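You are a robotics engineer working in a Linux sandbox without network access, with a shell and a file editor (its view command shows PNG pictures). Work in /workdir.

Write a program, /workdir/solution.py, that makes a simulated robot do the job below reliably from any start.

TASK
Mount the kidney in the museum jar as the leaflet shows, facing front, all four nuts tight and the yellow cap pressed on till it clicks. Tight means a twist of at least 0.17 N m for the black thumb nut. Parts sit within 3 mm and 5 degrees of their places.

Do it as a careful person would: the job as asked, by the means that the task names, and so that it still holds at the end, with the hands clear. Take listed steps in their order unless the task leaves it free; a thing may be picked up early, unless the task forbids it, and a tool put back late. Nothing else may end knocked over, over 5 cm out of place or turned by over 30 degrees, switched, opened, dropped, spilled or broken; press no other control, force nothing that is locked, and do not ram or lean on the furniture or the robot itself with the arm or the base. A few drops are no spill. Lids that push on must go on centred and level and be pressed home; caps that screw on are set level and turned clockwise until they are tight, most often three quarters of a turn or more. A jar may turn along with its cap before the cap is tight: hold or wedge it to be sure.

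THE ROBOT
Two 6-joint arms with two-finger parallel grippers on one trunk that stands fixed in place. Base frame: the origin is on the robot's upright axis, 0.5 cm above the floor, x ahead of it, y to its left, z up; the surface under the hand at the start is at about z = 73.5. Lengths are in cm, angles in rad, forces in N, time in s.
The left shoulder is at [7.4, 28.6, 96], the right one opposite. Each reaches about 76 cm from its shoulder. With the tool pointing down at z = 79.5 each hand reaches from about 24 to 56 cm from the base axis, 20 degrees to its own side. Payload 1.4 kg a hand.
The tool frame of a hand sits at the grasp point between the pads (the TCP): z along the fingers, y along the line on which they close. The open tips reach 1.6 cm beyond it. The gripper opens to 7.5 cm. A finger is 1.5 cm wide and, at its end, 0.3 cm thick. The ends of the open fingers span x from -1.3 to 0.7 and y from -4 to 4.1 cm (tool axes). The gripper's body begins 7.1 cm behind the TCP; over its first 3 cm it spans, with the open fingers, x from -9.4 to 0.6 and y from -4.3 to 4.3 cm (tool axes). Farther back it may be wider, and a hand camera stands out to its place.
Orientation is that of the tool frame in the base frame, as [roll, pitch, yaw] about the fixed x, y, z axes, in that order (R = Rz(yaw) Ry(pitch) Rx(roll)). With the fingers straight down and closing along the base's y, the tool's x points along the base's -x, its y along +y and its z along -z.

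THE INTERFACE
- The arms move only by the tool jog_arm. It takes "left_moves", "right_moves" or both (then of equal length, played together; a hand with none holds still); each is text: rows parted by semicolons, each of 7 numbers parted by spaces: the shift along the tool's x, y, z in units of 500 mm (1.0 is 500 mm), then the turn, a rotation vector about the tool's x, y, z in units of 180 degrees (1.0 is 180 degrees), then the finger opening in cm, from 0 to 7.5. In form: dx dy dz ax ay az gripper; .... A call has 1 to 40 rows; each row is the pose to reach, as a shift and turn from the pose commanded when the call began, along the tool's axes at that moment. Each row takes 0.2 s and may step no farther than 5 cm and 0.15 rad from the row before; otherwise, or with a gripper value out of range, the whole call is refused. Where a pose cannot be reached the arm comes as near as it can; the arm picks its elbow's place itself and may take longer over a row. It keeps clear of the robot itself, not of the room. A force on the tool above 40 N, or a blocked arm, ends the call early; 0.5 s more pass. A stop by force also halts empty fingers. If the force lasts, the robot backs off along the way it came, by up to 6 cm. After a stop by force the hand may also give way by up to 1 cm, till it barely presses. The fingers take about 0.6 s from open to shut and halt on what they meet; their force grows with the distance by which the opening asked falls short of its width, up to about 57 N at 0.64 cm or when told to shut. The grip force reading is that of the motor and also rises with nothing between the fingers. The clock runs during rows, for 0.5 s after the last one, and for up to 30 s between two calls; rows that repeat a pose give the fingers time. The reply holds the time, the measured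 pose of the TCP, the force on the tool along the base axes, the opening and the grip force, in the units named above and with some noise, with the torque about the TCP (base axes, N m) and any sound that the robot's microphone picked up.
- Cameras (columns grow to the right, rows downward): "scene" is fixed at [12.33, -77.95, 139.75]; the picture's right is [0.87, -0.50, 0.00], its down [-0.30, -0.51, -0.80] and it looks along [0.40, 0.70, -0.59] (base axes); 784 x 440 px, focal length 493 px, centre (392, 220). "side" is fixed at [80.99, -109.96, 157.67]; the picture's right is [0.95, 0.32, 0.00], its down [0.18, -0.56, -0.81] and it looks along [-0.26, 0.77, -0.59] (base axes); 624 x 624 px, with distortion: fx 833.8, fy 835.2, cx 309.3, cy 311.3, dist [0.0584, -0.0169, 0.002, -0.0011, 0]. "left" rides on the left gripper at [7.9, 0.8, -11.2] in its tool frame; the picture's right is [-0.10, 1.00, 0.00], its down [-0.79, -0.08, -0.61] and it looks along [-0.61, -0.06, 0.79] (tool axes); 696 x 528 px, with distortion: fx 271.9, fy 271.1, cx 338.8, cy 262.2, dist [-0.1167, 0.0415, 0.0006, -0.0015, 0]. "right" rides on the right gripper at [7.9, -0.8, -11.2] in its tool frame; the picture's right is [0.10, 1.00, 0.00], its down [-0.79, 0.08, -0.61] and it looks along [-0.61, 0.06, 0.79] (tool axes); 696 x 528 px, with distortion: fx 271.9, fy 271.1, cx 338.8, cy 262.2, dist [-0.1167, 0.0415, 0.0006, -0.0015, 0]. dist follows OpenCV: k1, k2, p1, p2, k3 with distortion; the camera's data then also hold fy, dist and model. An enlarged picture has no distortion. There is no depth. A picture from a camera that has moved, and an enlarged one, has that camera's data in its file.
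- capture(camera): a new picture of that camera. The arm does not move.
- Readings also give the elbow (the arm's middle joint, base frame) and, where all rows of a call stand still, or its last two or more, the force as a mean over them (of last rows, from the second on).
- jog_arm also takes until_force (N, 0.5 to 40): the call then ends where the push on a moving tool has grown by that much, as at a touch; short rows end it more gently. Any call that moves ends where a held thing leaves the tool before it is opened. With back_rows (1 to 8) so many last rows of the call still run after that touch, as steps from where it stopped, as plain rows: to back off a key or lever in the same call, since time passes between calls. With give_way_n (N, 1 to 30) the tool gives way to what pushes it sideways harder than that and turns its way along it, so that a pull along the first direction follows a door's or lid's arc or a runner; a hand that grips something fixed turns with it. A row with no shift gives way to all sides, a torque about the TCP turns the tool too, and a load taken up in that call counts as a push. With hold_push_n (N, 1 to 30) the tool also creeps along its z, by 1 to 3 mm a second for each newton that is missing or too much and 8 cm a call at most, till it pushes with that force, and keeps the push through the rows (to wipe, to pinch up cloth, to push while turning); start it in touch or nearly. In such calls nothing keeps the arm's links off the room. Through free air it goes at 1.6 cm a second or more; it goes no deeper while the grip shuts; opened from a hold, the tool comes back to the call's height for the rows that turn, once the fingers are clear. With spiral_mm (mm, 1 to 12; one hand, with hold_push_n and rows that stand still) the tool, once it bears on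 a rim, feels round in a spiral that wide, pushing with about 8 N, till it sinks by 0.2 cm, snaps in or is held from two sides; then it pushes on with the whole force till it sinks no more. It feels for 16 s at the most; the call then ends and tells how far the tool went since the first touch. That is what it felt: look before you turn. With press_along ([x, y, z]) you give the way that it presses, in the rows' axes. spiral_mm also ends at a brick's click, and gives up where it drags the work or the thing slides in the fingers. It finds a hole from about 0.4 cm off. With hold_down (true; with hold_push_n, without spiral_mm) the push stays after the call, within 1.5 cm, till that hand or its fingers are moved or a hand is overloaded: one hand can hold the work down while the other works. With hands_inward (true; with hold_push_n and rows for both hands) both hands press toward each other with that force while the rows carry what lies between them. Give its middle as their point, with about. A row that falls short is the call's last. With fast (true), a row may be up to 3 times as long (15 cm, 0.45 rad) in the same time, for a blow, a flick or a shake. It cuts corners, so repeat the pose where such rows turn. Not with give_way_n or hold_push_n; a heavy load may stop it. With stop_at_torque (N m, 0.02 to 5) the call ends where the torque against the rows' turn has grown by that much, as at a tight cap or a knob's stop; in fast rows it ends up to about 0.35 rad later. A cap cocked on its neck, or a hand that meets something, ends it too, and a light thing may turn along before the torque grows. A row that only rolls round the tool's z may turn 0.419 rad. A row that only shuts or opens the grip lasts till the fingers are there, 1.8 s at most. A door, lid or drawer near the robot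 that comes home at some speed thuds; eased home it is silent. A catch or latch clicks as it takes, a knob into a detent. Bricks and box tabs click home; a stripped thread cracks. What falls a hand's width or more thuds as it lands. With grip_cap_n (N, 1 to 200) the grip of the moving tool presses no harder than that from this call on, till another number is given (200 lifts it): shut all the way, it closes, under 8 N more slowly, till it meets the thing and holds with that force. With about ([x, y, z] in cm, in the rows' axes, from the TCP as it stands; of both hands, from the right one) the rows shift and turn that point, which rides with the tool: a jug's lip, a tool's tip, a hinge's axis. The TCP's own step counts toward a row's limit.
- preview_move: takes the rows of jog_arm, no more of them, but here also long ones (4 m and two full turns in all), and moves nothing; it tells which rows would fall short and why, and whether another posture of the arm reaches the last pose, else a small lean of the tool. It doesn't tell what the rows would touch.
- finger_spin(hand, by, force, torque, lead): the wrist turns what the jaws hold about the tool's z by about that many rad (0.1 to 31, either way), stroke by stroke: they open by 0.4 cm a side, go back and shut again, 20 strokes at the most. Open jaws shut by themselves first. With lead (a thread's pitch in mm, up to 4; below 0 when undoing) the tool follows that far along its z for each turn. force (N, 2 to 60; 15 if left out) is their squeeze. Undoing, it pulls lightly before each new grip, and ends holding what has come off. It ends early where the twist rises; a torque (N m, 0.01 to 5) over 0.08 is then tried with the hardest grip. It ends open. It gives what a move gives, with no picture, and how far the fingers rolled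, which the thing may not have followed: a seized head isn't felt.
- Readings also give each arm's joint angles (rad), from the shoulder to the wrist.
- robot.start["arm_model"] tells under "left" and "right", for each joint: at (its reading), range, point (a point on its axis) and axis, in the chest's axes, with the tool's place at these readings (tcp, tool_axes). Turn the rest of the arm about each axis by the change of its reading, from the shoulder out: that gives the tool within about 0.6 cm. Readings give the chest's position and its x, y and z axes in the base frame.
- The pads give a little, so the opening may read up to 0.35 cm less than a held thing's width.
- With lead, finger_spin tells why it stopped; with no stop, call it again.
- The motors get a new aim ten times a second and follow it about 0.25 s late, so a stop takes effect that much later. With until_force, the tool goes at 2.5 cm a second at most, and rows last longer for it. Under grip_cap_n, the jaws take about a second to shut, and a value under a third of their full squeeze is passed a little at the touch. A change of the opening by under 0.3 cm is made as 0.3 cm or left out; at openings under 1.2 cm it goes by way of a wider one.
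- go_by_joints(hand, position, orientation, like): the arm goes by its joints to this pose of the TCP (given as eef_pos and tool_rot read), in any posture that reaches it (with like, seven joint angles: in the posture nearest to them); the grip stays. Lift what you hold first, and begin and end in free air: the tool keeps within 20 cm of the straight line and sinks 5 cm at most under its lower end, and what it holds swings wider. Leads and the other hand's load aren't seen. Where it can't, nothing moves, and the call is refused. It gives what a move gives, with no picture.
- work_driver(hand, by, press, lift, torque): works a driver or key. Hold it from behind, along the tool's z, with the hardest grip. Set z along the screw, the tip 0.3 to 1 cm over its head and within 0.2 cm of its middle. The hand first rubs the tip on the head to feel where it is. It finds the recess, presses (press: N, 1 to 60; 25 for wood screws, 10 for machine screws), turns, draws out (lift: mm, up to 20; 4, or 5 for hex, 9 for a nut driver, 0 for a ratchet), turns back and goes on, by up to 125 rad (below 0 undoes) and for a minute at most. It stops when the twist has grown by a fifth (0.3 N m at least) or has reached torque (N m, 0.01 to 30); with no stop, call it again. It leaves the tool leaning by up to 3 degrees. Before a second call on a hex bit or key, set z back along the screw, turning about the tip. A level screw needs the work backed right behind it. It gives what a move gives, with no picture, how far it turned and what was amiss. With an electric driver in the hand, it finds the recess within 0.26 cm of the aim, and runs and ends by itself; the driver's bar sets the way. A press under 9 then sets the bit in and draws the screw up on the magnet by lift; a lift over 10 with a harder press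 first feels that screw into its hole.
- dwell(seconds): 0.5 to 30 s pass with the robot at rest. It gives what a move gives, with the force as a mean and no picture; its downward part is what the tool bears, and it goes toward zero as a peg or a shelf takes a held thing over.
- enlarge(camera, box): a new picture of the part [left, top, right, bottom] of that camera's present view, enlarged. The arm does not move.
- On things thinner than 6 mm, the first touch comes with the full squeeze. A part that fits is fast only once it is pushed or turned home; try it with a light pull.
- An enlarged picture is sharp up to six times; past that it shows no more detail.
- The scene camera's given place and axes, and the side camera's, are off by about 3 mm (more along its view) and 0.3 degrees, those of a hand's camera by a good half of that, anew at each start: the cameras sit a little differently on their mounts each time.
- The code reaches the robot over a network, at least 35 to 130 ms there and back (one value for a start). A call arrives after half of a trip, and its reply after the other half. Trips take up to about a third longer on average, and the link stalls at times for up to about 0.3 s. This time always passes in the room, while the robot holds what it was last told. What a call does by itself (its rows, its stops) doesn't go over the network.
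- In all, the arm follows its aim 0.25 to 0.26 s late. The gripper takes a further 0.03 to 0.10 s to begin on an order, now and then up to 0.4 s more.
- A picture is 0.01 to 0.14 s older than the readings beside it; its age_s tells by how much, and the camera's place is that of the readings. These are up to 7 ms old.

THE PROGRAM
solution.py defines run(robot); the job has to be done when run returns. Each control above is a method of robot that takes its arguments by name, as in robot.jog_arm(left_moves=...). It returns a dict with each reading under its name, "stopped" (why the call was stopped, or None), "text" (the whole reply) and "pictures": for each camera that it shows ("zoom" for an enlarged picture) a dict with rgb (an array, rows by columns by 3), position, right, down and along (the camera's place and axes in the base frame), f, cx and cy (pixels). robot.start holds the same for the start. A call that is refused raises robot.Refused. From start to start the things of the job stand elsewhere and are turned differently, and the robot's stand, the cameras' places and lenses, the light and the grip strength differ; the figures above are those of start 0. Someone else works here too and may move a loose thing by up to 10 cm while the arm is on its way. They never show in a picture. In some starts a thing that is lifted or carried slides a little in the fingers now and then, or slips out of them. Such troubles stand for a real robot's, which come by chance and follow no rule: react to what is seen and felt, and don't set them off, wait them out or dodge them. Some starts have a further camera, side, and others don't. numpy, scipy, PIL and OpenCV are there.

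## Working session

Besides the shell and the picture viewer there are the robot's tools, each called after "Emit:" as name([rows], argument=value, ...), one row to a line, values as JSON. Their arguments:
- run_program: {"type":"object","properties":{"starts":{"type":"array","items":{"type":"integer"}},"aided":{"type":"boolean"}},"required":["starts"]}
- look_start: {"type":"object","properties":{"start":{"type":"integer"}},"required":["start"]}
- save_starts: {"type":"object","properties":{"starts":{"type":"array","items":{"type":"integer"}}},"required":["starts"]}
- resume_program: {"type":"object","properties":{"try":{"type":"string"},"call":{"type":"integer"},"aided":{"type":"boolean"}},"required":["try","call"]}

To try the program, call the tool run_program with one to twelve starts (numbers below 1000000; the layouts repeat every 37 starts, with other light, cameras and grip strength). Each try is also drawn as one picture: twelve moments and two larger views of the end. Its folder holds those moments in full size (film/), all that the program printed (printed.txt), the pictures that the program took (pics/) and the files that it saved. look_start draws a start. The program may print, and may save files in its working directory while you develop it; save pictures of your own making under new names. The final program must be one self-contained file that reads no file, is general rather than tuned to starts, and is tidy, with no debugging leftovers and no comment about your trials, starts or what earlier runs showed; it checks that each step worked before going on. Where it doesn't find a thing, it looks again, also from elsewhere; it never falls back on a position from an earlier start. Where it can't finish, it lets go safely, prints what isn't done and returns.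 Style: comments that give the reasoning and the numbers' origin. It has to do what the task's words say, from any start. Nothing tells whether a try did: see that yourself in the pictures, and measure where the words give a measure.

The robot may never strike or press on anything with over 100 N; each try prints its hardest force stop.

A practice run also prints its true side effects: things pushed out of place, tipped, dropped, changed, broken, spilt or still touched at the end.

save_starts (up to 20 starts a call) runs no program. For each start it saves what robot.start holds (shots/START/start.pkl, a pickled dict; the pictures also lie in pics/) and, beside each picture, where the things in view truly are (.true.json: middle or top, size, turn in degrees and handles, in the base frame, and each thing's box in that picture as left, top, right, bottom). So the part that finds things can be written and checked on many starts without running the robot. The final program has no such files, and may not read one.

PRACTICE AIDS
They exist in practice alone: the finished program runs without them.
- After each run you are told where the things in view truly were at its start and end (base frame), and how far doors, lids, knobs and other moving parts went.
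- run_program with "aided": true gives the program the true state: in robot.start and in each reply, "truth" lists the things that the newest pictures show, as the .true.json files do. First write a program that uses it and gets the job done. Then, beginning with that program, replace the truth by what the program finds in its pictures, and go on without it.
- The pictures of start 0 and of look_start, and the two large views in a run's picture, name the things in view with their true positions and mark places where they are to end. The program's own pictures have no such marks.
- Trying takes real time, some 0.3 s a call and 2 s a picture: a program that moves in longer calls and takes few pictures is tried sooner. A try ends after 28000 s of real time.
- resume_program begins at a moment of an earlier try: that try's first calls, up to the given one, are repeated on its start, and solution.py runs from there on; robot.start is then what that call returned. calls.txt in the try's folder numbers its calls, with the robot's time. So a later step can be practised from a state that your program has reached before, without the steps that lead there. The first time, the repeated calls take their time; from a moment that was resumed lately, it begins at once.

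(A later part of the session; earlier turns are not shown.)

```bash
cd /workdir && wc -l p/*.py && cat p/8_job.py
```

```text
   159 p/1_base.py
   251 p/2_shapes.py
   466 p/3_vision.py
   207 p/4_arms.py
   291 p/5_bench.py
   242 p/6_hands.py
   165 p/7_slide.py
   392 p/8_job.py
   145 p/9_dev.py
  2318 total
# ---------------------------------------------------------------------------
# The job.
# ---------------------------------------------------------------------------

class Job(Slider):
    NUT_GRIP = 1.1         # the pads' height on a nut: the fingertips then clear the lid by 3 mm
    NUT_OPENING = 3.6
    # A nut is tight from 0.17 N m. Friction and noise add up to 0.08 to the reading; the jar turns along at 0.6.
    TIGHT, AMPLY_TIGHT = 0.27, 0.33

    def __init__(self, robot):
        super().__init__(robot)
        self.snapped = False

    # -- How each part is held and where it goes ------------------------------

    def sheet_fitting(self, sheet):
        """By the top edge, where the hand keeps clear of the kidney and of the jar's studs. There is no
        room to open the fingers inside the jar, so the sheet slides the last bit down its groove alone."""
        x, heading, lean = grid((-4.3, -3.3, -1.5, 1.5, 3.3, 4.3), (0, np.pi), np.arange(30, 88, 3) * DEG).T
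        grips, hand = shift(x, 0, SHEET_HEIGHT - 0.45) @ leaning(heading, lean), hand_balls(1.1)
        seat, free = shift(0, REAR_GROOVE if sheet is self.plate else FRONT_GROOVE, JAR_FLOOR), 2.0
        tools = shift(z=free) @ seat @ grips
        room = np.minimum(box_distance(apply(tools, hand[:, :3]), self.jar.shape.boxes),
                          box_distance(apply(grips, hand[:, :3]), sheet.shape.boxes)) - hand[:, 3]
        room = np.c_[room, hand_shape(1.1).distance(apply(inv(tools), self.jar.shape.points)) + 0.1]
        return Fitting([sheet], grips[room.min(1) > 0.1], 0.45, 50, seat[None], grid(both(5.1), [0], [0]),
                       FLANGE_TOP - JAR_FLOOR, free, spots=((-2, 0, SHEET_HEIGHT), (2, 0, SHEET_HEIGHT)))

    def gasket_fitting(self):
        """Across the middle of a long side. On its rest the fingertips can reach past it."""
        y, heading, lean = grid(both(4.05), [0, np.pi], np.arange(15, 56, 2.5) * DEG).T
        z = max(GASKET_THICKNESS, PAD_HEIGHT - (self.gasket.pose - self.table.pose)[2, 3])
        return Fitting([self.gasket], shift(0, y, z) @ leaning(heading, lean), 2.5, 15,
                       shift(z=FLANGE_TOP) @ turn("z", [0, np.pi]), np.c_[STUDS, np.zeros(4)], STUD_TOP - FLANGE_TOP, 0.3,
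                       spots=tuple(grid(both(4.3), both(4.05), [GASKET_THICKNESS])))

    def lid_fitting(self):
        """By the neck; where that is hard to get at, by its top and with the very fingertips."""
        z = FLANGE_TOP + GASKET_THICKNESS
        fitting = Fitting([self.lid], round_grips(1.9), 2.0, 45,
                          shift(z=z) @ turn("z", [0, np.pi]), np.c_[STUDS, np.zeros(4)], STUD_TOP - z, 0)
        return fitting if self.best_grip(fitting)[0] > self.EASY else replace(fitting, grips=round_grips(2.3, 0.3, 2))

    def nut_fitting(self, stud):
        loose = [nut for nut in self.nuts if nut.placed and nut.parent is not self.jar]
        return Fitting(loose, round_grips(1.0), NUT_WIDTH, 30, shift(*stud, LID_TOP) @ ANY_TURN, np.zeros((1, 3)),
                       STUD_TOP - LID_TOP, THREAD_START, THREAD_START)

    def cap_fitting(self):
        seat = shift(*self.lid.value[:2, 3], LID_TOP - LID_THICKNESS + NECK_TOP - CAP_DEPTH)
        return Fitting([self.cap], round_grips(1.0), 2.7, 15, seat @ ANY_TURN, np.zeros((1, 3)),
                       CAP_DEPTH, 0.3, CAP_SNAP)

    # -- Making the work reachable ---------------------------------------------

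    def nearer_arm(self, thing):
        return min(self.arms, key=lambda arm: norm((arm.shoulder.pose - thing.pose)[:3, 3]))

    def turn_jar_for_sheets(self):
        """Turn the jar so that the sheets go in with ease. Those out of reach yet can be had in any grip, by turning the holder."""
        tasks = []
        for sheet in self.family(self.holder)[1:]:
            fitting = self.sheet_fitting(sheet)
            ease, arm, _, _ = self.best_grip(fitting)
            if ease > self.EASY:
                tasks.append((arm, replace(fitting, grips=fitting.grips[self.ease_of_taking(arm, sheet, fitting) > self.EASY])))
            else:
                tasks.append((self.nearer_arm(sheet), fitting))

        def ease_at(poses):
            return np.min([self.ease_at_jar(*task, poses, self.holder.pose).max(-1) for task in tasks], 0)
        if ease_at(self.jar.pose) < self.EASY:
            self.bring_in_reach(self.jar, ease_at, 0, 40)

    def turn_jar_for_closing(self):
        """Turn the jar so that gasket and lid go on with ease, and so that it isn't in the way of the hand
        that takes them. After that it can't be held by its flange any more: this is how it will end."""
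        def ease_with(pose):
            now, self.jar.value = self.jar.value, inv(self.table.pose) @ pose
            ease = min(self.best_grip(fitting)[0] for fitting in (self.gasket_fitting(), self.lid_fitting()))
            self.jar.value = now
            return max(ease, 0.0)
        if ease_with(self.jar.pose) < self.EASY or self.far(self.jar, self.jar.pose) > 0.8:
            self.bring_in_reach(self.jar, np.vectorize(ease_with, signature="(4,4)->()"), 0, 20)

    def turn_holder(self):
        """Turn the holder so that the nearer arm can take its sheets with grips that also do at the jar."""
        arm = self.nearer_arm(self.holder)
        fittings = [self.sheet_fitting(sheet) for sheet in self.family(self.holder)[1:]]

        def ease_of(fitting, poses):
            tools = shift(z=[[0], [self.RISE]]) @ fitting.things[0].value @ fitting.grips
            taking = arm.solve(poses[..., None, None, :, :] @ tools)[1].min(-2)
            return np.minimum(taking, self.ease_at_jar(arm, fitting, self.jar.pose, poses) + 0.5).max(-1)
        self.bring_in_reach(self.holder, lambda poses: np.min([ease_of(f, poses) for f in fittings], 0), 8, 84)

    def draw_lid(self, inward):
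        """Where the lid's neck lies too far out, draw it 3 cm nearer. The fingertips would slide on its
        glass, so the hand is rolled a little and hooks the corner of one into the nearest hole."""
        holes = np.c_[STUDS, np.full(4, LID_THICKNESS)]
        opening, corner = 3.0, (0.45, -1.62, 1.6)
        grips = round_grips(0) @ shift(*PAD) @ turn("z", 12 * DEG) @ inv(shift(*corner))
        arm, tool = self.point_at(self.lid, holes[np.argmax(apply(self.lid.pose, holes) @ inward)], grips, opening, 4)
        for way in np.arange(-0.3, 3.1, 0.3):
            arm.kick(shift(*way * inward) @ tool, np.clip(2 * way, 0, 2) * inward - [0, 0, 3])
            log('draw', way, (arm.pose - tool)[:3, 3], arm.force)
        self.lid.value = shift(*(arm.pose - tool)[:2, 3] / 2) @ self.lid.value
        self.lid.may_slide(1.2)
        self.withdraw(arm)
        self.confirm([self.lid], self.eyes(arm))

    # -- The steps. Each can be begun anew after a mishap. -----------------------

    def find_fingers(self):
        for arm in self.arms:
            arm.find_fingers()

    def find_all(self):
        """Find what stands on the table. Where someone else has moved a thing, that is its place from now on."""
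        before = {thing: thing.pose for thing in self.homes if thing is not self.sliding}
        things = [self.gasket, self.holder, self.jar, self.lid, self.cap, *self.nuts]
        self.survey([thing for thing in things if thing.parent is self.table or not thing.placed])
        for thing in self.holder, self.jar:
            if thing not in self.homes or thing in before and norm((thing.pose - before[thing])[:2, 3]) > 2.5:
                self.homes[thing] = thing.pose
        self.sliding = None

    def on_seat(self, fitting):
        """The part that is on that seat or over it, if any."""
        name, place = (fitting.things + self.nuts)[0].name, fitting.seats[0][:2, 3]
        return next((t for t in self.family(self.jar) if t.name == name and norm(t.value[:2, 3] - place) < 1.5), None)

    def sits(self, thing, fitting):
        """Parts have to be within 3 mm and 5 degrees of their places. A round one that is cocked stands high."""
        step = min((gap(seat, thing.value) for seat in fitting.seats), key=lambda step: abs(step[5]))
        return norm(step[:2]) < 0.25 and step[2] < fitting.rest + 0.15 and (thing.round or norm(step[3:]) < 4 * DEG)

    def fit(self, fitting):
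        """Bring a part to its seat, unless one is there already, and check that it sits. One that
        doesn't is pushed down lightly, or taken and put on anew where it has no spot for that."""
        thing = self.on_seat(fitting)
        if not thing or not (self.sits(thing, fitting) or fitting.spots):
            arm = next((arm for arm in self.arms if arm.held), None)
            arm = arm or self.fetch(replace(fitting, things=[thing]) if thing else fitting)
            thing = arm.held
            self.place(arm, fitting)
        elif not self.sits(thing, fitting):
            self.press(thing, fitting, max(fitting.spots, key=lambda spot: apply(thing.pose, [spot])[0, 2]), 4)
        if not self.sits(thing, fitting):
            raise Trouble(f"the {thing.name} doesn't sit right")
        return thing

    def fit_sheet(self, sheet):
        if not sheet.known:
            raise Trouble(f"the {sheet.name} has fallen, and can't be taken up lying flat")
        fitting = self.sheet_fitting(sheet)
        if sheet.parent is self.holder and self.best_grip(fitting)[0] < self.EASY:
            self.turn_jar_for_sheets()
            if self.best_grip(fitting)[0] < self.EASY:
                self.turn_holder()
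        self.fit(fitting)
        sheet.tracked = False      # in its groove it can't move, and it shows badly through the glass

    def prepare_closing(self):
        arm, grips = self.nearer_arm(self.lid), self.lid_fitting().grips
        for _ in range(3):
            if self.comfort(arm, self.lid.pose @ grips, ignoring=self.things, spare=0.1).max() < 1.0:
                self.draw_lid(np.r_[unit((arm.shoulder.pose - self.lid.pose)[:2, 3]), 0])
        if self.gasket.parent is not self.jar:
            self.turn_jar_for_closing()

    def fit_lid(self):
        if self.lid.parent is self.table:
            self.prepare_closing()      # someone may have moved it since
        self.fit(self.lid_fitting())

    def round_nut(self, nut, headings, lean):
        return shift(*nut.pose[:3, 3] + [0, 0, self.NUT_GRIP]) @ leaning(headings, lean)

    def plan_stroke(self, nut):
        """The wrists can't point straight down at the jar's top. A hand turns a nut by swinging round it,
        leaning; this finds the arm, lean and clockwise headings of the longest such stroke. It is made
        blind, so unless it gets very short it keeps 2 cm from the full reach, where the readings run off."""
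        headings = np.arange(168, -169, -8) * DEG
        raised = shift(z=LID_TOP + THREAD_START - nut.value[2, 3])
        options = []
        for arm in self.arms:
            for lean in np.arange(20, 57, 4) * DEG:
                poses = raised @ self.round_nut(nut, headings, lean)
                ease = self.comfort(arm, poses, self.NUT_OPENING, [nut], THREAD_START)
                reach = inverse(inv(arm.shoulder.pose) @ poses)[1]
                for spare, enough in (2, np.inf), (1.1, 7):
                    runs = np.split(headings, np.flatnonzero(np.r_[True, ((ease < 0.5) | (reach < spare))[1:]]))
                    stroke = max(runs, key=len)[1:]
                    options.append((min(len(stroke), enough) + spare - 4 * abs(lean - 35 * DEG), arm, lean, stroke))
        _, arm, lean, headings = max(options, key=lambda option: option[0])
        if len(headings) < 4:
            raise Trouble("neither hand can turn the nut")
        return arm, lean, headings

    def gap_under(self, nut, arm):
        """By sight, how far a nut still is from the lid."""
        around = apply(nut.pose, grid(both(3), both(3), (-1.5, 2)))
        self.confirm([nut], self.eyes(arm), around)
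        log('gap %.3f' % (nut.value[2, 3] - LID_TOP))
        return nut.value[2, 3] - LID_TOP

    def swing_back(self, arm, postures):
        """Open the fingers and go back to the first of a stroke's postures. A finger that still
        touches the nut counts as holding it, and the robot stops once where it comes free."""
        for _ in range(3):
            with suppress(Slipped):
                arm.fingers(self.NUT_OPENING)
                return arm.follow(postures[norm(postures - arm.q).argmin()::-1], 7)
        raise Trouble("the fingers don't come free of the nut")

    def run_down(self, nut, arm, lean, headings):
        """Turn a nut down to the lid with a grip so light that the fingers slip when it gets there."""
        force, idle = 14, 0
        per_stroke = PITCH * np.ptp(headings) / (2 * np.pi)
        left = self.gap_under(nut, arm)
        while left > 0.015:
            count = int(np.clip(left / per_stroke, 1, 6))
            nut.value = shift(z=-min(left, count * per_stroke) / 2) @ nut.value
            nut.loosen([0.01, 0.01, count * per_stroke / 2, 0.01, 0.01, 0])
            for _ in range(count):
                poses = self.round_nut(nut, headings, lean)
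                postures = arm.solve(poses)[0]
                arm.settle(poses[0], within=0.15, tries=3)
                self.pinch(arm, nut, NUT_WIDTH, force)
                with suppress(Slipped):
                    arm.follow(postures, 7)
                self.swing_back(arm, postures)
            before, left = left, self.gap_under(nut, arm)
            if before - left < 0.4 * count * per_stroke:
                if left < 0.04:
                    return
                force, idle = force + 8, idle + 1
                if idle == 4:
                    raise Trouble("the nut doesn't go down its thread")

    def twist(self, arm, postures):
        """Turn a gripped nut in small steps, and return the most twist that lasted for three of them. It
        shows in the torque reading and, at 9 N m a rad, in how far the soft wrist stays behind its command."""
        twists, most = [0, 0], 0
        with suppress(Slipped):
            for posture in postures[1:]:
                arm.play([posture + arm.trim] * 4)
                twists.append(min(arm.torque[2], 9 * (jacobian(arm.q) @ (arm.q - posture))[5]))
                log('twist %.2f' % twists[-1], arm.torque[2], arm.width)
                most = max(most, np.mean(twists[-3:]))
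                if most > self.AMPLY_TIGHT:
                    break
        return most

    def tighten(self, nut, arm, lean, headings):
        """With the hardest grip, turn on till the nut is tight, by a full turn at most."""
        for _ in range(int(2 * np.pi / np.ptp(headings)) + 1):
            poses, before = self.round_nut(nut, headings, lean), self.jar.pose
            postures = arm.solve(poses)[0]
            arm.settle(poses[0], within=0.12)
            self.pinch(arm, nut, NUT_WIDTH, 200)
            twist = self.twist(arm, postures)
            self.swing_back(arm, postures)
            self.jar.may_slide(0.15)
            nut.loosen([0, 0, 0.02, 0, 0, 0])
            left = self.gap_under(nut, arm)
            if twist > self.TIGHT:
                if left > 0.06:
                    raise Trouble("the nut jams above the lid")
                return
            if abs(gap(before, self.jar.pose)[5]) > 5 * DEG:
                raise Trouble("the jar turns along with the nut")
        raise Trouble("the nut doesn't get tight")

    def fit_nut(self, stud):
        nut = self.fit(self.nut_fitting(stud))
        arm, lean, headings = self.plan_stroke(nut)
        log('stroke', arm.side, lean / DEG, headings[[0, -1]] / DEG)
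        poses = self.round_nut(nut, headings, lean)
        arm.fingers(self.NUT_OPENING)
        self.travel(arm, shift(z=2) @ poses[len(poses) // 2], poses)
        self.gap_under(nut, arm)
        poses = self.round_nut(nut, headings[len(headings) // 2::-1], lean)
        arm.settle(shift(z=1.3) @ poses[0], within=0.15)
        arm.glide(poses[0])
        arm.follow(arm.solve(poses)[0])
        self.run_down(nut, arm, lean, headings)
        self.tighten(nut, arm, lean, headings)
        self.withdraw(arm)

    def fit_cap(self):
        fitting = self.cap_fitting()
        self.fit(fitting)
        self.snapped |= self.press(self.cap, fitting, (0, 0, CAP_HEIGHT), 32)      # push fits take up to about 25 N
        if self.offset(self.cap, fitting.seats[0])[2] > CAP_SNAP * (0.8 if self.snapped else 0.3):
            raise Trouble("the cap hasn't clicked home")

    def finish(self):
        for arm in self.arms:
            self.park(arm)

    def steps(self):
        yield "finding the fingertips", self.find_fingers
        yield "finding the parts", self.find_all
        yield "the blue plate in the rear groove", lambda: self.fit_sheet(self.plate)
        yield "the kidney mount in the front groove", lambda: self.fit_sheet(self.mount)
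        yield "putting the holder back", lambda: self.put_back(self.holder)
        yield "bringing gasket and lid within reach", self.prepare_closing
        yield "the gasket on the jar", lambda: self.fit(self.gasket_fitting())
        yield "the lid on the gasket", self.fit_lid
        for number, stud in enumerate(STUDS, 1):
            yield f"nut {number} on and tight", lambda stud=stud: self.fit_nut(stud)
        yield "the cap pressed on", self.fit_cap
        yield "clearing the hands", self.finish

    # -- Mishaps -----------------------------------------------------------------

    def trace(self, thing, arm):
        """Look whether a part that has slipped out lies on its seat or back where it came from."""
        last = thing.pose
        thing.placed = False
        for parent, T in self.landings:
            if norm((parent.pose @ T - last)[:2, 3]) < 2:
                saved = self.belief.save()
                thing.put(parent, T, on_table(0.6, 0 if thing.round else 0.06) if parent is self.table else self.slip(thing))
                if found(self.look(self.eyes(arm), self.group(thing))[thing]):
                    return
                self.belief.restore(saved)

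    def recover(self):
        """Get the hands out from among the things, and find out anew where everything is."""
        self.on_reply(self.robot.dwell(seconds=1.5))
        for arm in self.arms:
            thing = arm.held
            if thing and arm.width < 0.08:
                arm.held = None
                arm.fingers(4.5)
                self.trace(thing, arm)
            elif thing:
                thing.loosen(2 * self.slip(thing))
            elif arm.opening < arm.width - 0.1:
                arm.fingers(min(arm.width + 1.2, 7.5))
            for _ in range(4):
                if self.room(arm, arm.q, ignoring=[self.other(arm)]) < 1.5:
                    self.withdraw(arm)
        self.find_all()

    def attempt(self, step):
        """Do a step, beginning it anew after a mishap. Tells whether it got done."""
        for tries in range(5):
            try:
                if tries:
                    self.recover()
                step()
                return True
            except (Trouble, self.robot.Refused) as trouble:
                print(f"Mishap: {trouble}")
        return False

    def set_down(self, arm):
        """Put a held part back where it came from, and let go."""
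        if arm.held:
            parent, T = self.landings[0]
            tool = parent.pose @ T @ inv(arm.held.value)
            self.travel(arm, shift(z=self.RISE) @ tool)
            arm.settle(shift(z=self.RISE) @ tool)
            arm.glide(tool, 0.7)
            arm.held.put(parent, T, self.slip(arm.held))
            arm.held = None
        arm.fingers(min(arm.width + 1.2, 7.5))
        self.withdraw(arm)

    def give_up(self):
        for action in self.set_down, self.park:
            for arm in self.arms:
                try:
                    action(arm)
                except (Trouble, self.robot.Refused) as trouble:
                    print(f"Mishap: {trouble}")


def run(robot):
    job = Job(robot)
    steps = list(job.steps())
    for done, (_, step) in enumerate(steps):
        if not job.attempt(step):
            job.give_up()
            print("Not done: " + "; ".join(name for name, _ in steps[done:]))
            return
    print("The kidney is mounted and the jar is closed.")
```

```bash
cd /workdir && cat p/3_vision.py
```

```text
# ---------------------------------------------------------------------------
# The belief: where the things are and how the arms' readings err, as one
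# Gaussian that each picture sharpens (an iterated Kalman filter). The things
# thus double as calibration targets for the arms.
# ---------------------------------------------------------------------------

SEEN = 0.42        # an outline counts as found from this fit on: wrong places give up to 0.35, right ones 0.6 and more


def on_table(distance, angle):
    """The spread of a pose that can only slide and turn on a level top."""
    return [distance, distance, 0, 0, 0, angle]


class Frame:
    """An uncertain pose that rides on a parent frame."""

    def __init__(self, belief, T, parent, spread):
        self.belief, self.value, self.parent = belief, T, parent
        self.at_first = parent, T, spread
        self.slots = len(belief.covariance) + np.arange(len(spread))
        self.shape = None
        self.placed = True
        belief.covariance = block_diag(belief.covariance, np.diag(np.square(spread)))
        belief.frames.append(self)

    def local(self):
        return self.value

    def move(self, step):
        self.value = nudge(self.value, step)

    def twists(self):
        """The nudge that each of its numbers gives it."""
        return np.eye(6)

    def chain(self):
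        return [self] + (self.parent.chain() if self.parent else [])

    @property
    def known(self):
        return all(frame.placed for frame in self.chain())

    @property
    def pose(self):
        return self.parent.pose @ self.local() if self.parent else self.local()

    def loosen(self, spread):
        self.belief.covariance[self.slots, self.slots] += np.square(spread)

    def put(self, parent, T, spread):
        """Forget what was known: it is now about at T on that parent."""
        self.parent, self.value, self.placed = parent, T, True
        self.belief.covariance[self.slots] = self.belief.covariance[:, self.slots] = 0
        self.loosen(spread)


class Thing(Frame):
    def __init__(self, belief, name, shape):
        super().__init__(belief, np.eye(4), None, np.zeros(6))
        self.name, self.shape, self.placed = name, shape, False
        self.round = name in ("nut", "cap")
        self.tracked = True        # whether it is still looked for in pictures

    def may_slide(self, distance):
        """Allow for its having slid and turned by about so much on what it stands on."""
        self.loosen(on_table(distance, 0 if self.round else distance / 9))


class Tool(Frame):
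    """The true tool, given the joint readings. Each joint has an offset and some play, and gives under the
    arm's weight; the first one bears no weight, and trails its motor by the backlash of its gears instead.
    Over the last centimetre of the reach the readings run off further, by a centimetre or so."""

    # Sizes, from fits of the hand cameras' true poses to their readings (rad; rad; rad, then rad per N m; rad).
    OFFSET = np.array([0.005, 0.015, 0.015, 0.04, 0.03, 0.06])
    PLAY = np.array([0.8, 0.8, 0.8, 1.5, 2.0, 2.5]) * 1e-3
    GIVE = np.array([2, 0.8, 0.8, 7, 7, 0]) * 1e-3
    STRETCH = np.array([0.025, 0.025, 0.025, 0.01, 0.005, 0.005])

    def __init__(self, belief, shoulder):
        super().__init__(belief, np.r_[np.zeros(12), self.GIVE, np.zeros(6)], shoulder,
                         np.r_[self.OFFSET, self.PLAY, 0.6 * self.GIVE, self.STRETCH])
        self.readings = np.zeros(6)
        self.slack = 0.0          # where the first joint lies in its backlash, from -1 to 1

    def shares(self, q):
        """How much offset, play, give and stretch count at a posture."""
        bend = q[..., 2:3] + np.arctan2(24.5, 6)
        return 1, 1, weight_torques(q) + [self.slack, 0, 0, 0, 0, 0], np.clip(1 - bend / 0.4, 0, 1)

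    def error(self, q):
        return sum(part * share for part, share in zip(self.value.reshape(4, 6), self.shares(q)))

    def local(self):
        return forward(self.readings + self.error(self.readings))

    def move(self, step):
        self.value = self.value + step

    def twists(self):
        R = self.local()[:3, :3].T
        J = block_diag(R, R) @ jacobian(self.readings + self.error(self.readings))
        return np.hstack([J * share for share in self.shares(self.readings)])

    def read(self, q):
        """Take new readings. What was learnt of the play fades as the arm moves."""
        kept = np.exp(-np.abs(q - self.readings).max() / 0.1)
        self.slack = np.clip(self.slack - (q - self.readings)[0] / self.GIVE[0], -1, 1)
        self.readings = q
        self.value = self.value * np.repeat([1, kept, 1, 1], 6)
        self.belief.covariance[self.slots[6:12]] *= kept
        self.belief.covariance[:, self.slots[6:12]] *= kept
        self.loosen(np.r_[np.zeros(6), self.PLAY * np.sqrt(1 - kept ** 2), np.zeros(12)])


class View:
    """An enlarged (hence undistorted) picture. It holds good until its camera moves."""

    def __init__(self, picture, camera):
        self.camera, self.rgb, self.f = camera, picture["rgb"], picture["f"]
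        self.centre = np.array([picture["cx"], picture["cy"]]) - 0.5
        self.size = np.array(self.rgb.shape[1::-1])
        self.smooth = cv2.GaussianBlur(self.rgb.astype(np.float32), (0, 0), 0.9)

    def project(self, points):
        seen = apply(inv(self.camera.pose), points)
        return seen[..., :2] / np.maximum(seen[..., 2:], 1e-3) * self.f + self.centre

    def sample(self, pixels):
        u, v = np.moveaxis(pixels.clip(-9, 9999).astype(np.float32), -1, 0)
        return cv2.remap(self.smooth, u, v, cv2.INTER_LINEAR, borderMode=cv2.BORDER_REPLICATE)


class Outline:
    """Points along the edges of a thing that a view should show, and the edges found beside them."""

    SPACING = 5        # pixels between the points
    KEPT = 8           # edges kept for each point

    def __init__(self, view, thing):
        self.view, self.thing = view, thing
        E, W, C = thing.shape.edges, thing.pose, view.camera.pose
        a, b, first, second = E[:, 0:3], E[:, 3:6], E[:, 6:9], E[:, 9:12]
        eye = (inv(W) @ C)[:3, 3]
        facing = [((eye - a) * n).sum(1) > 0 for n in (first, second)]
        rim = facing[0] != facing[1]
        shown = rim | (facing[0] & facing[1] & (E[:, 17] > 0))
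        length = norm(view.project(apply(W, a)) - view.project(apply(W, b))).clip(0, 1500) * shown
        ends = np.cumsum(length)
        along = np.arange(self.SPACING / 2, ends[-1], self.SPACING)
        i = np.searchsorted(ends, along)
        points = b[i] + (a[i] - b[i]) * ((ends[i] - along) / length[i])[:, None]
        outward = unit(np.cross(b[i] - a[i], points - eye))
        outward = outward * np.sign((outward * (first + second)[i]).sum(1))[:, None] @ W[:3, :3].T
        world = apply(W, points)
        pixels = view.project(world)
        pixel_size = norm(world - C[:3, 3])[:, None] / view.f
        good = (pixels > 4).all(1) & (pixels < view.size - 5).all(1)
        good[good] = ~thing.belief.hidden(C[:3, 3], world[good])
        # An outline that runs right beside something nearer would be taken for that one's.
        beside = world + (2.5 * outward + 10 * unit(C[:3, 3] - world)) * pixel_size
        check = good & rim[i]
        good[check] = ~thing.belief.hidden(C[:3, 3], beside[check])
        i = i[good]
        self.points, self.pixels, self.pixel_size = points[good], pixels[good], pixel_size[good, 0]
        self.normals = unit((outward[good] @ C[:3, :3])[:, :2])
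        self.tint, self.level = E[i, 12:15] * rim[i, None], E[i, 15]
        self.weight = E[i, 16] * np.where(rim[i], 1, E[i, 17])
        self.stride = np.clip(length[i] / 20, 0.7, 2.5)

    def search(self, reach):
        """Find the strongest edges within `reach` pixels across the outline, averaging along it."""
        across = np.arange(-reach - 2, reach + 3)
        line = self.pixels[:, None] + self.normals[:, None] * across[:, None]
        tangent = (self.normals[:, ::-1] * [1, -1] * self.stride[:, None])[:, None]
        profile = sum(self.view.sample(line + k * tangent) for k in range(-2, 3)) / 5
        change = (profile[:, :-2] - profile[:, 2:]) / 2
        slope = np.where(self.tint.any(1)[:, None], np.einsum("nsc,nc->ns", change, self.tint), norm(change) / 1.73)
        before, here, after = slope[:, :-2], slope[:, 1:-1], slope[:, 2:]
        peaks = np.where((here > before) & (here >= after) & (here > 0), here, 0)
        places = across[2:-2] + (0.5 * (before - after) / np.minimum(before - 2 * here + after, -1e-6)).clip(-0.5, 0.5)
        best = np.argsort(-peaks, axis=1)[:, :self.KEPT]
        peaks = np.take_along_axis(peaks, best, 1) ** 2
        self.places = np.take_along_axis(places, best, 1)
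        self.clarity = peaks / (peaks + self.level[:, None] ** 2 + 0.02 * peaks[:, :1])

    def slopes(self):
        """How far each point moves across the outline (pixels) with each number of the belief."""
        C = self.view.camera.pose
        world = apply(self.thing.pose, self.points)
        seen = apply(inv(C), world)
        depth = seen[:, 2:]
        pull = np.c_[self.normals, -(self.normals * seen[:, :2] / depth).sum(1)] * self.view.f / depth @ C[:3, :3].T
        return self.thing.belief.slopes(self.thing, self.view.camera, world, pull)

    def matches(self):
        """For each point, how much better an edge lies under it now than a little to its sides (up to 1)."""
        now = ((self.view.project(apply(self.thing.pose, self.points)) - self.pixels) * self.normals).sum(1)
        blur = np.hypot(1.0, 0.02 / self.pixel_size)[:, None]
        chance = np.mean([nearest_edge(self.places, self.clarity, now + k, blur)[1] for k in (-7, -5, 5, 7)])
        return (nearest_edge(self.places, self.clarity, now, blur)[1] - chance) / max(0.8 - chance, 0.3)


def nearest_edge(places, clarity, now, blur):
    """The way to the edge that each point most likely belongs to, and the trust in it."""
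    likely = clarity * np.exp(-0.5 * ((places - now[:, None]) / blur) ** 2)
    return (likely * places).sum(1) / (likely.sum(1) + 1e-12) - now, likely.max(1) / (likely.max(1) + 0.25)


class Belief:
    def __init__(self):
        self.frames = []
        self.covariance = np.zeros((0, 0))
        self.random = np.random.default_rng(0)

    def save(self):
        return self.covariance.copy(), [(f.value, f.parent, f.placed) for f in self.frames]

    def restore(self, saved):
        self.covariance = saved[0].copy()
        for frame, state in zip(self.frames, saved[1]):
            frame.value, frame.parent, frame.placed = state

    def move(self, step):
        for frame in self.frames:
            frame.move(step[frame.slots])

    def hidden(self, eye, points):
        """Which points have a solid between them and the eye."""
        if len(points) > 4000:
            return np.concatenate([self.hidden(eye, part) for part in np.array_split(points, len(points) // 2000)])
        out = np.zeros(len(points), bool)
        for frame in self.frames:
            if frame.known and frame.shape and len(points):
                planes = (np.vstack(frame.shape.solids) @ inv(frame.pose)).astype(np.float32)
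                starts = np.cumsum([0] + [len(s) for s in frame.shape.solids[:-1]])
                rate = planes[:, :3] @ (points - eye).astype(np.float32).T + np.float32(1e-9)
                # Solids count 0.1 mm smaller, so that they don't hide their own edges.
                cut = -(planes[:, :3] @ eye + planes[:, 3] + 0.01).astype(np.float32)[:, None] / rate
                enters = np.maximum.reduceat(np.where(rate < 0, cut, 0), starts).clip(0, None)
                leaves = np.minimum.reduceat(np.where(rate > 0, cut, 1), starts).clip(None, 1)
                out |= ((0 < enters) & (enters < leaves)).any(0)
        return out

    def slopes(self, mover, watcher, points, directions):
        """How far points on one frame move along directions, as seen from another, with each number."""
        J = np.zeros((len(points), len(self.covariance)))
        for frame in set(mover.chain()) ^ set(watcher.chain()):
            W = frame.pose
            local = np.c_[directions @ W[:3, :3], np.cross(points - W[:3, 3], directions) @ W[:3, :3]]
            J[:, frame.slots] = local @ frame.twists() * (1 if frame in mover.chain() else -1)
        return J

    def measure(self, slopes, misses, spread):
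        """Take in measurements, each good to `spread`, that exceed what was believed by `misses`."""
        PJ = self.covariance @ slopes.T
        gain = PJ @ inv(slopes @ PJ + np.eye(len(slopes)) * spread ** 2)
        self.move(gain @ misses)
        self.covariance = self.covariance - gain @ PJ.T

    def sight(self, thing, camera, place, spread):
        """Take in that a thing's upright axis passes within `spread` cm of the line of sight to a place."""
        point = np.r_[thing.pose[:2, 3], place[2]]
        across = np.linalg.svd([place - camera.pose[:3, 3]])[2][1:]
        self.measure(self.slopes(thing, camera, np.array([point, point]), across), across @ (place - point), spread)

    def doubt(self, mover, watcher, points=((0, 0, 0),)):
        """The widest standard deviation of points on one frame, as seen from another."""
        widest = 0
        for point in apply(mover.pose, points):
            J = self.slopes(mover, watcher, np.tile(point, (3, 1)), np.eye(3))
            widest = max(widest, np.linalg.eigvalsh(J @ self.covariance @ J.T)[-1])
        return np.sqrt(widest)

    def _hunt(self, A, places, clarity, weight, gone, width, reach):
        """Cross-entropy search, along the ways in which the belief is least sure, for the step that
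        lays most points on edges. Steps count in standard deviations; A turns them into pixels."""
        pick = self.random.choice(len(weight), 300, p=weight / weight.sum())
        _, sizes, ways = np.linalg.svd(A[pick], full_matrices=False)
        ways = ways[:max(1, min(10, (sizes > 0.4 * np.sqrt(len(pick))).sum()))]
        pixels = np.arange(-reach - 1, reach + 2)
        moves = (A[pick] @ ways.T).astype(np.float32)
        blurs = np.geomspace(max(reach / 9, 1.5), 1.3, 9)
        tables = [np.pad((clarity[pick, :, None] * np.exp(-0.5 * ((places[pick, :, None] - pixels[1:-1]) / blur) ** 2))
                         .max(1), ((0, 0), (1, 1))).astype(np.float32).ravel() for blur in blurs]
        rows = np.arange(len(pick)) * len(pixels)
        found = []
        for start in width * np.array([0.3, 0.7, 1.0, 1.4])[:2 + 2 * (reach > 20)]:
            middle, root = np.zeros(len(ways)), np.eye(len(ways)) * start
            for table in tables:
                steps = middle + self.random.standard_normal((800, len(ways))) @ root.T
                at = (steps.astype(np.float32) @ moves.T + (reach + 1.5)).clip(0, len(pixels) - 1).astype(np.int32)
                score = table[rows + at].sum(1) - 0.4 * ((steps + ways @ gone) ** 2).sum(1)
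                best = steps[np.argsort(-score)[:40]]
                middle = best[:12].mean(0)
                root = np.linalg.cholesky(np.atleast_2d(np.cov(best.T)) + 0.12 * root @ root.T)
            found.append((score.max(), middle @ ways))
        return max(found, key=lambda f: f[0])[1]

    def _fit(self, pairs, widths, moved):
        """Lay outlines, given as (view, thing), on their pictures, searching so many standard deviations
        wide in turn. `moved` is how far the mean has come already from where the covariance was centred.
        Returns that anew, and for each outline its fit (0 by chance, 1 at best) and its weight."""
        n = len(moved)
        root = np.linalg.cholesky(self.covariance + 1e-12 * np.eye(n))
        gone, information = np.linalg.solve(root, moved), np.eye(n)
        for width in widths:
            outlines = [o for o in (Outline(*pair) for pair in pairs) if len(o.points) >= 12]
            if not outlines:
                break
            A = np.vstack([o.slopes() for o in outlines]) @ root
            doubt = np.percentile(norm(A), 95) * width
            reach = int(np.clip(2.5 * doubt, 10, 120))
            for o in outlines:
                o.search(reach)
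            places, clarity, pixel_size = (np.concatenate([getattr(o, name) for o in outlines])
                                           for name in ("places", "clarity", "pixel_size"))
            # Errors along an outline hang together: count it as 40 free points at most, each good
            # to 0.6 pixels and to 0.15 mm of the shape.
            weight = np.concatenate([o.weight * min(1, 40 / o.weight.sum()) for o in outlines])
            worth = weight / (0.6 ** 2 + (0.015 / pixel_size) ** 2)
            step = self._hunt(A, places, clarity, weight, gone, width, reach) if doubt > 1.5 else np.zeros(n)
            for blur in np.geomspace(2.2, 0.9, 8):
                way, trust = nearest_edge(places, clarity, A @ step, np.hypot(blur, 0.012 / pixel_size)[:, None])
                weighted = A.T * (worth * trust)
                information = weighted @ A + np.eye(n)
                step = step + np.linalg.solve(information, weighted @ way - step - gone)
            self.move(root @ step)
            gone += step
        self.covariance = root @ np.linalg.solve(information, root.T)
        return root @ gone, {(o.view, o.thing): (np.average(o.matches(), weights=o.weight), o.weight.sum())
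                             for o in outlines}

    def _fit_in_turn(self, views, things):
        """Fit things to one picture after the other, searching wider while an outline fits badly,
        then all outlines that did fit together."""
        prior, moved, fits = self.covariance.copy(), np.zeros(len(self.covariance)), {}
        for view in views:
            before, tries = self.save(), []
            for width in 1, 2, 4:
                self.restore(before)
                step, found = self._fit([(view, thing) for thing in things], (width, 0.3, 0), np.zeros_like(moved))
                tries.append((sum(fit * np.sqrt(weight) for fit, weight in found.values()) / width ** 0.15,
                              step, found, self.save()))
                if all(fit > 0.65 for fit, _ in found.values()):
                    break
            _, step, found, after = max(tries, key=lambda t: t[0])
            fits.update(found)
            good = any(fit > SEEN for fit, _ in found.values())
            self.restore(after if good else before)
            moved += step * good
        self.covariance = prior
        fits.update(self._fit([pair for pair in fits if fits[pair][0] > SEEN], (0, 0), moved)[1])
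        return fits

    def observe(self, views, things):
        """Take in pictures of some things. The first picture can mislead, as of a sheet seen edge on, so
        where they disagree each gets its turn at being first. Returns the fit for each camera and thing."""
        before, tries = self.save(), []
        for first in range(max(len(views), 1)):
            self.restore(before)
            fits = self._fit_in_turn(views[first:] + views[:first], things)
            tries.append((sum(fit * np.sqrt(weight) for fit, weight in fits.values()), fits, self.save()))
            if all(fit > 0.6 for fit, _ in fits.values()):
                break
        _, fits, after = max(tries, key=lambda t: t[0])
        self.restore(after)
        return {(view.camera, thing): fit for (view, thing), (fit, _) in fits.items()}


# ---------------------------------------------------------------------------
# First guesses, by colour, on a picture laid flat on the table.
# ---------------------------------------------------------------------------

MAP_STEP = 1 / 3
MAP_X, MAP_Y = np.arange(15, 98, MAP_STEP), np.arange(-70, 66, MAP_STEP)     # a little more than the arms reach
YAWS = np.arange(-180, 0, 5) * DEG           # those at which a thing's front is toward the robot

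# For each kind: colour, the height at which that shows, half sizes of the patch and of its hole.
PATCHES = {"jar": ("dark", 1.2, (9, 6.5), (5.5, 3.2)), "holder": ("wood", 1.0, (7, 6), (0, 0)),
           "gasket": ("red", 1.8, (8.2, 5.3), (5.2, 2.8)), "lid": (None, 0.7, (8.2, 5.3), (0, 0)),
           "nut": ("dark", 1.0, (1.2, 1.2), (0, 0)), "cap": ("yellow", 1.0, (1.3, 1.3), (0, 0))}


def flatten(view, table, height):
    """A view laid on the level at that height over the table, and which cells of the map it shows."""
    points = grid(MAP_X, MAP_Y, [table.pose[2, 3] + height])
    pixels = view.project(points)
    shown = (pixels > 0).all(1) & (pixels < view.size).all(1)
    shown[shown] = ~table.belief.hidden(view.camera.pose[:3, 3], points[shown])
    shown = shown.reshape(len(MAP_X), len(MAP_Y))
    flat = view.sample(pixels.reshape(len(MAP_X), len(MAP_Y), 2)) + 8
    if shown.any():
        flat /= np.median(flat[shown], axis=0)       # most of it is grey: this takes out the colour cast
    return flat, shown


def stencil(size, yaw):
    """The x and y, in a thing's own axes, of the cells round it."""
    radius = int((np.hypot(*size) + 2) / MAP_STEP)
    cells = np.arange(-radius, radius + 1) * MAP_STEP
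    return apply(turn("z", -yaw), grid(cells, cells, [0]))[:, :2].T.reshape(2, len(cells), -1)


def colour_scores(flat, shown, colour, size, hole):
    """For each yaw and each cell, how much more of a colour a patch there has than its surroundings."""
    flat = np.where(shown[..., None], flat, 1)
    light = flat.mean(2)
    red, green, blue = np.moveaxis(flat, 2, 0) / light
    small = size[0] < 2
    light = light * 80 / cv2.medianBlur((light * 80).clip(1, 255).astype(np.uint8), 25 if small else 121)

    def ramp(value, zero, one):
        return np.clip((value - zero) / (one - zero), 0, 1)

    evidence = shown * {"dark": ramp(light, 0.9, 0.55) * ramp(abs(red - blue), 0.45, 0.25),
                        "red": ramp(red - green, 0.3, 0.5),
                        "yellow": ramp(green - blue, 0.2, 0.45) * ramp(red - green, 0.55, 0.4),
                        "wood": ramp(red - blue, 0.1, 0.22) * ramp(red - green, 0.45, 0.3)}[colour]
    for yaw in YAWS[:1] if small else YAWS:
        x, y = np.abs(stencil(size, yaw))
        outside = np.hypot(x, y) - size[0] if small else np.maximum(x - size[0], y - size[1])
        patch = (outside < 0) & ~((x < hole[0]) & (y < hole[1]))
        around = (outside > 0.7) & (outside < 2)
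        yield cv2.filter2D(evidence.astype(np.float32), -1, patch / patch.sum() - 1.5 * around / around.sum())


def edge_scores(flat, shown, size):
    """For each yaw and each cell, how well edges run along all four sides of a clear rectangle there."""
    light = cv2.GaussianBlur(np.log(flat[..., 0]), (0, 0), 0.8)      # greenish glass shows best in red
    slope = (cv2.Sobel(light, -1, 0, 1) + 1j * cv2.Sobel(light, -1, 1, 0)) / 8
    # Squaring makes an edge count alike from either side; 1 % a cell is a clear edge.
    edges = slope ** 2 / (abs(slope) ** 2 + 0.01 ** 2) * cv2.erode(shown.astype(np.uint8), np.ones((5, 5)))
    for yaw in YAWS:
        x, y = stencil(size, yaw)
        facing = (edges * np.exp(-2j * yaw)).real.astype(np.float32)
        sides = [(1, (abs(x - end) < 0.35) & (abs(y) < size[1])) for end in both(size[0])]
        sides += [(-1, (abs(y - end) < 0.35) & (abs(x) < size[0])) for end in both(size[1])]
        yield np.prod([cv2.filter2D(sign * facing, -1, side / side.sum()).clip(0.01, 1) for sign, side in sides], 0) ** 0.25


def likeness(view, kind, table):
    colour, height, size, hole = PATCHES[kind]
    flat, shown = flatten(view, table, height)
    scores = colour_scores(flat, shown, colour, size, hole) if colour else edge_scores(flat, shown, size)
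    return np.array(list(scores)).clip(0, None), shown


def guesses(views, kind, table, centre):
    """Likely places of that kind of thing, best first, each as (camera, place, yaw, that camera's own score).
    A thing on the table shows alike in every view, unlike its picture on the leaflet; and the kit lies round a centre."""
    maps = [likeness(view, kind, table) for view in views]
    accord = sum(np.array([cv2.dilate(s, np.ones((4, 4))) for s in scores]) * shown for scores, shown in maps)
    accord /= sum(shown for _, shown in maps) + 0.5
    accord *= np.exp(-(norm(grid(MAP_X, MAP_Y) - centre) / 50) ** 4).reshape(accord.shape[1:])
    found = []
    for view, (scores, _) in zip(views, maps):
        merit = accord * np.sqrt(scores)
        best = merit.max(0)
        for i, j in np.argwhere((best == cv2.dilate(best, np.ones((9, 9)))) & (best > 0.01)):
            place = np.array([MAP_X[i], MAP_Y[j], table.pose[2, 3] + PATCHES[kind][1]])
            found.append((best[i, j], view.camera, place, YAWS[merit[:, i, j].argmax()], scores[:, i, j].max()))
    return [f[1:] for f in sorted(found, key=lambda f: -f[0])]
```

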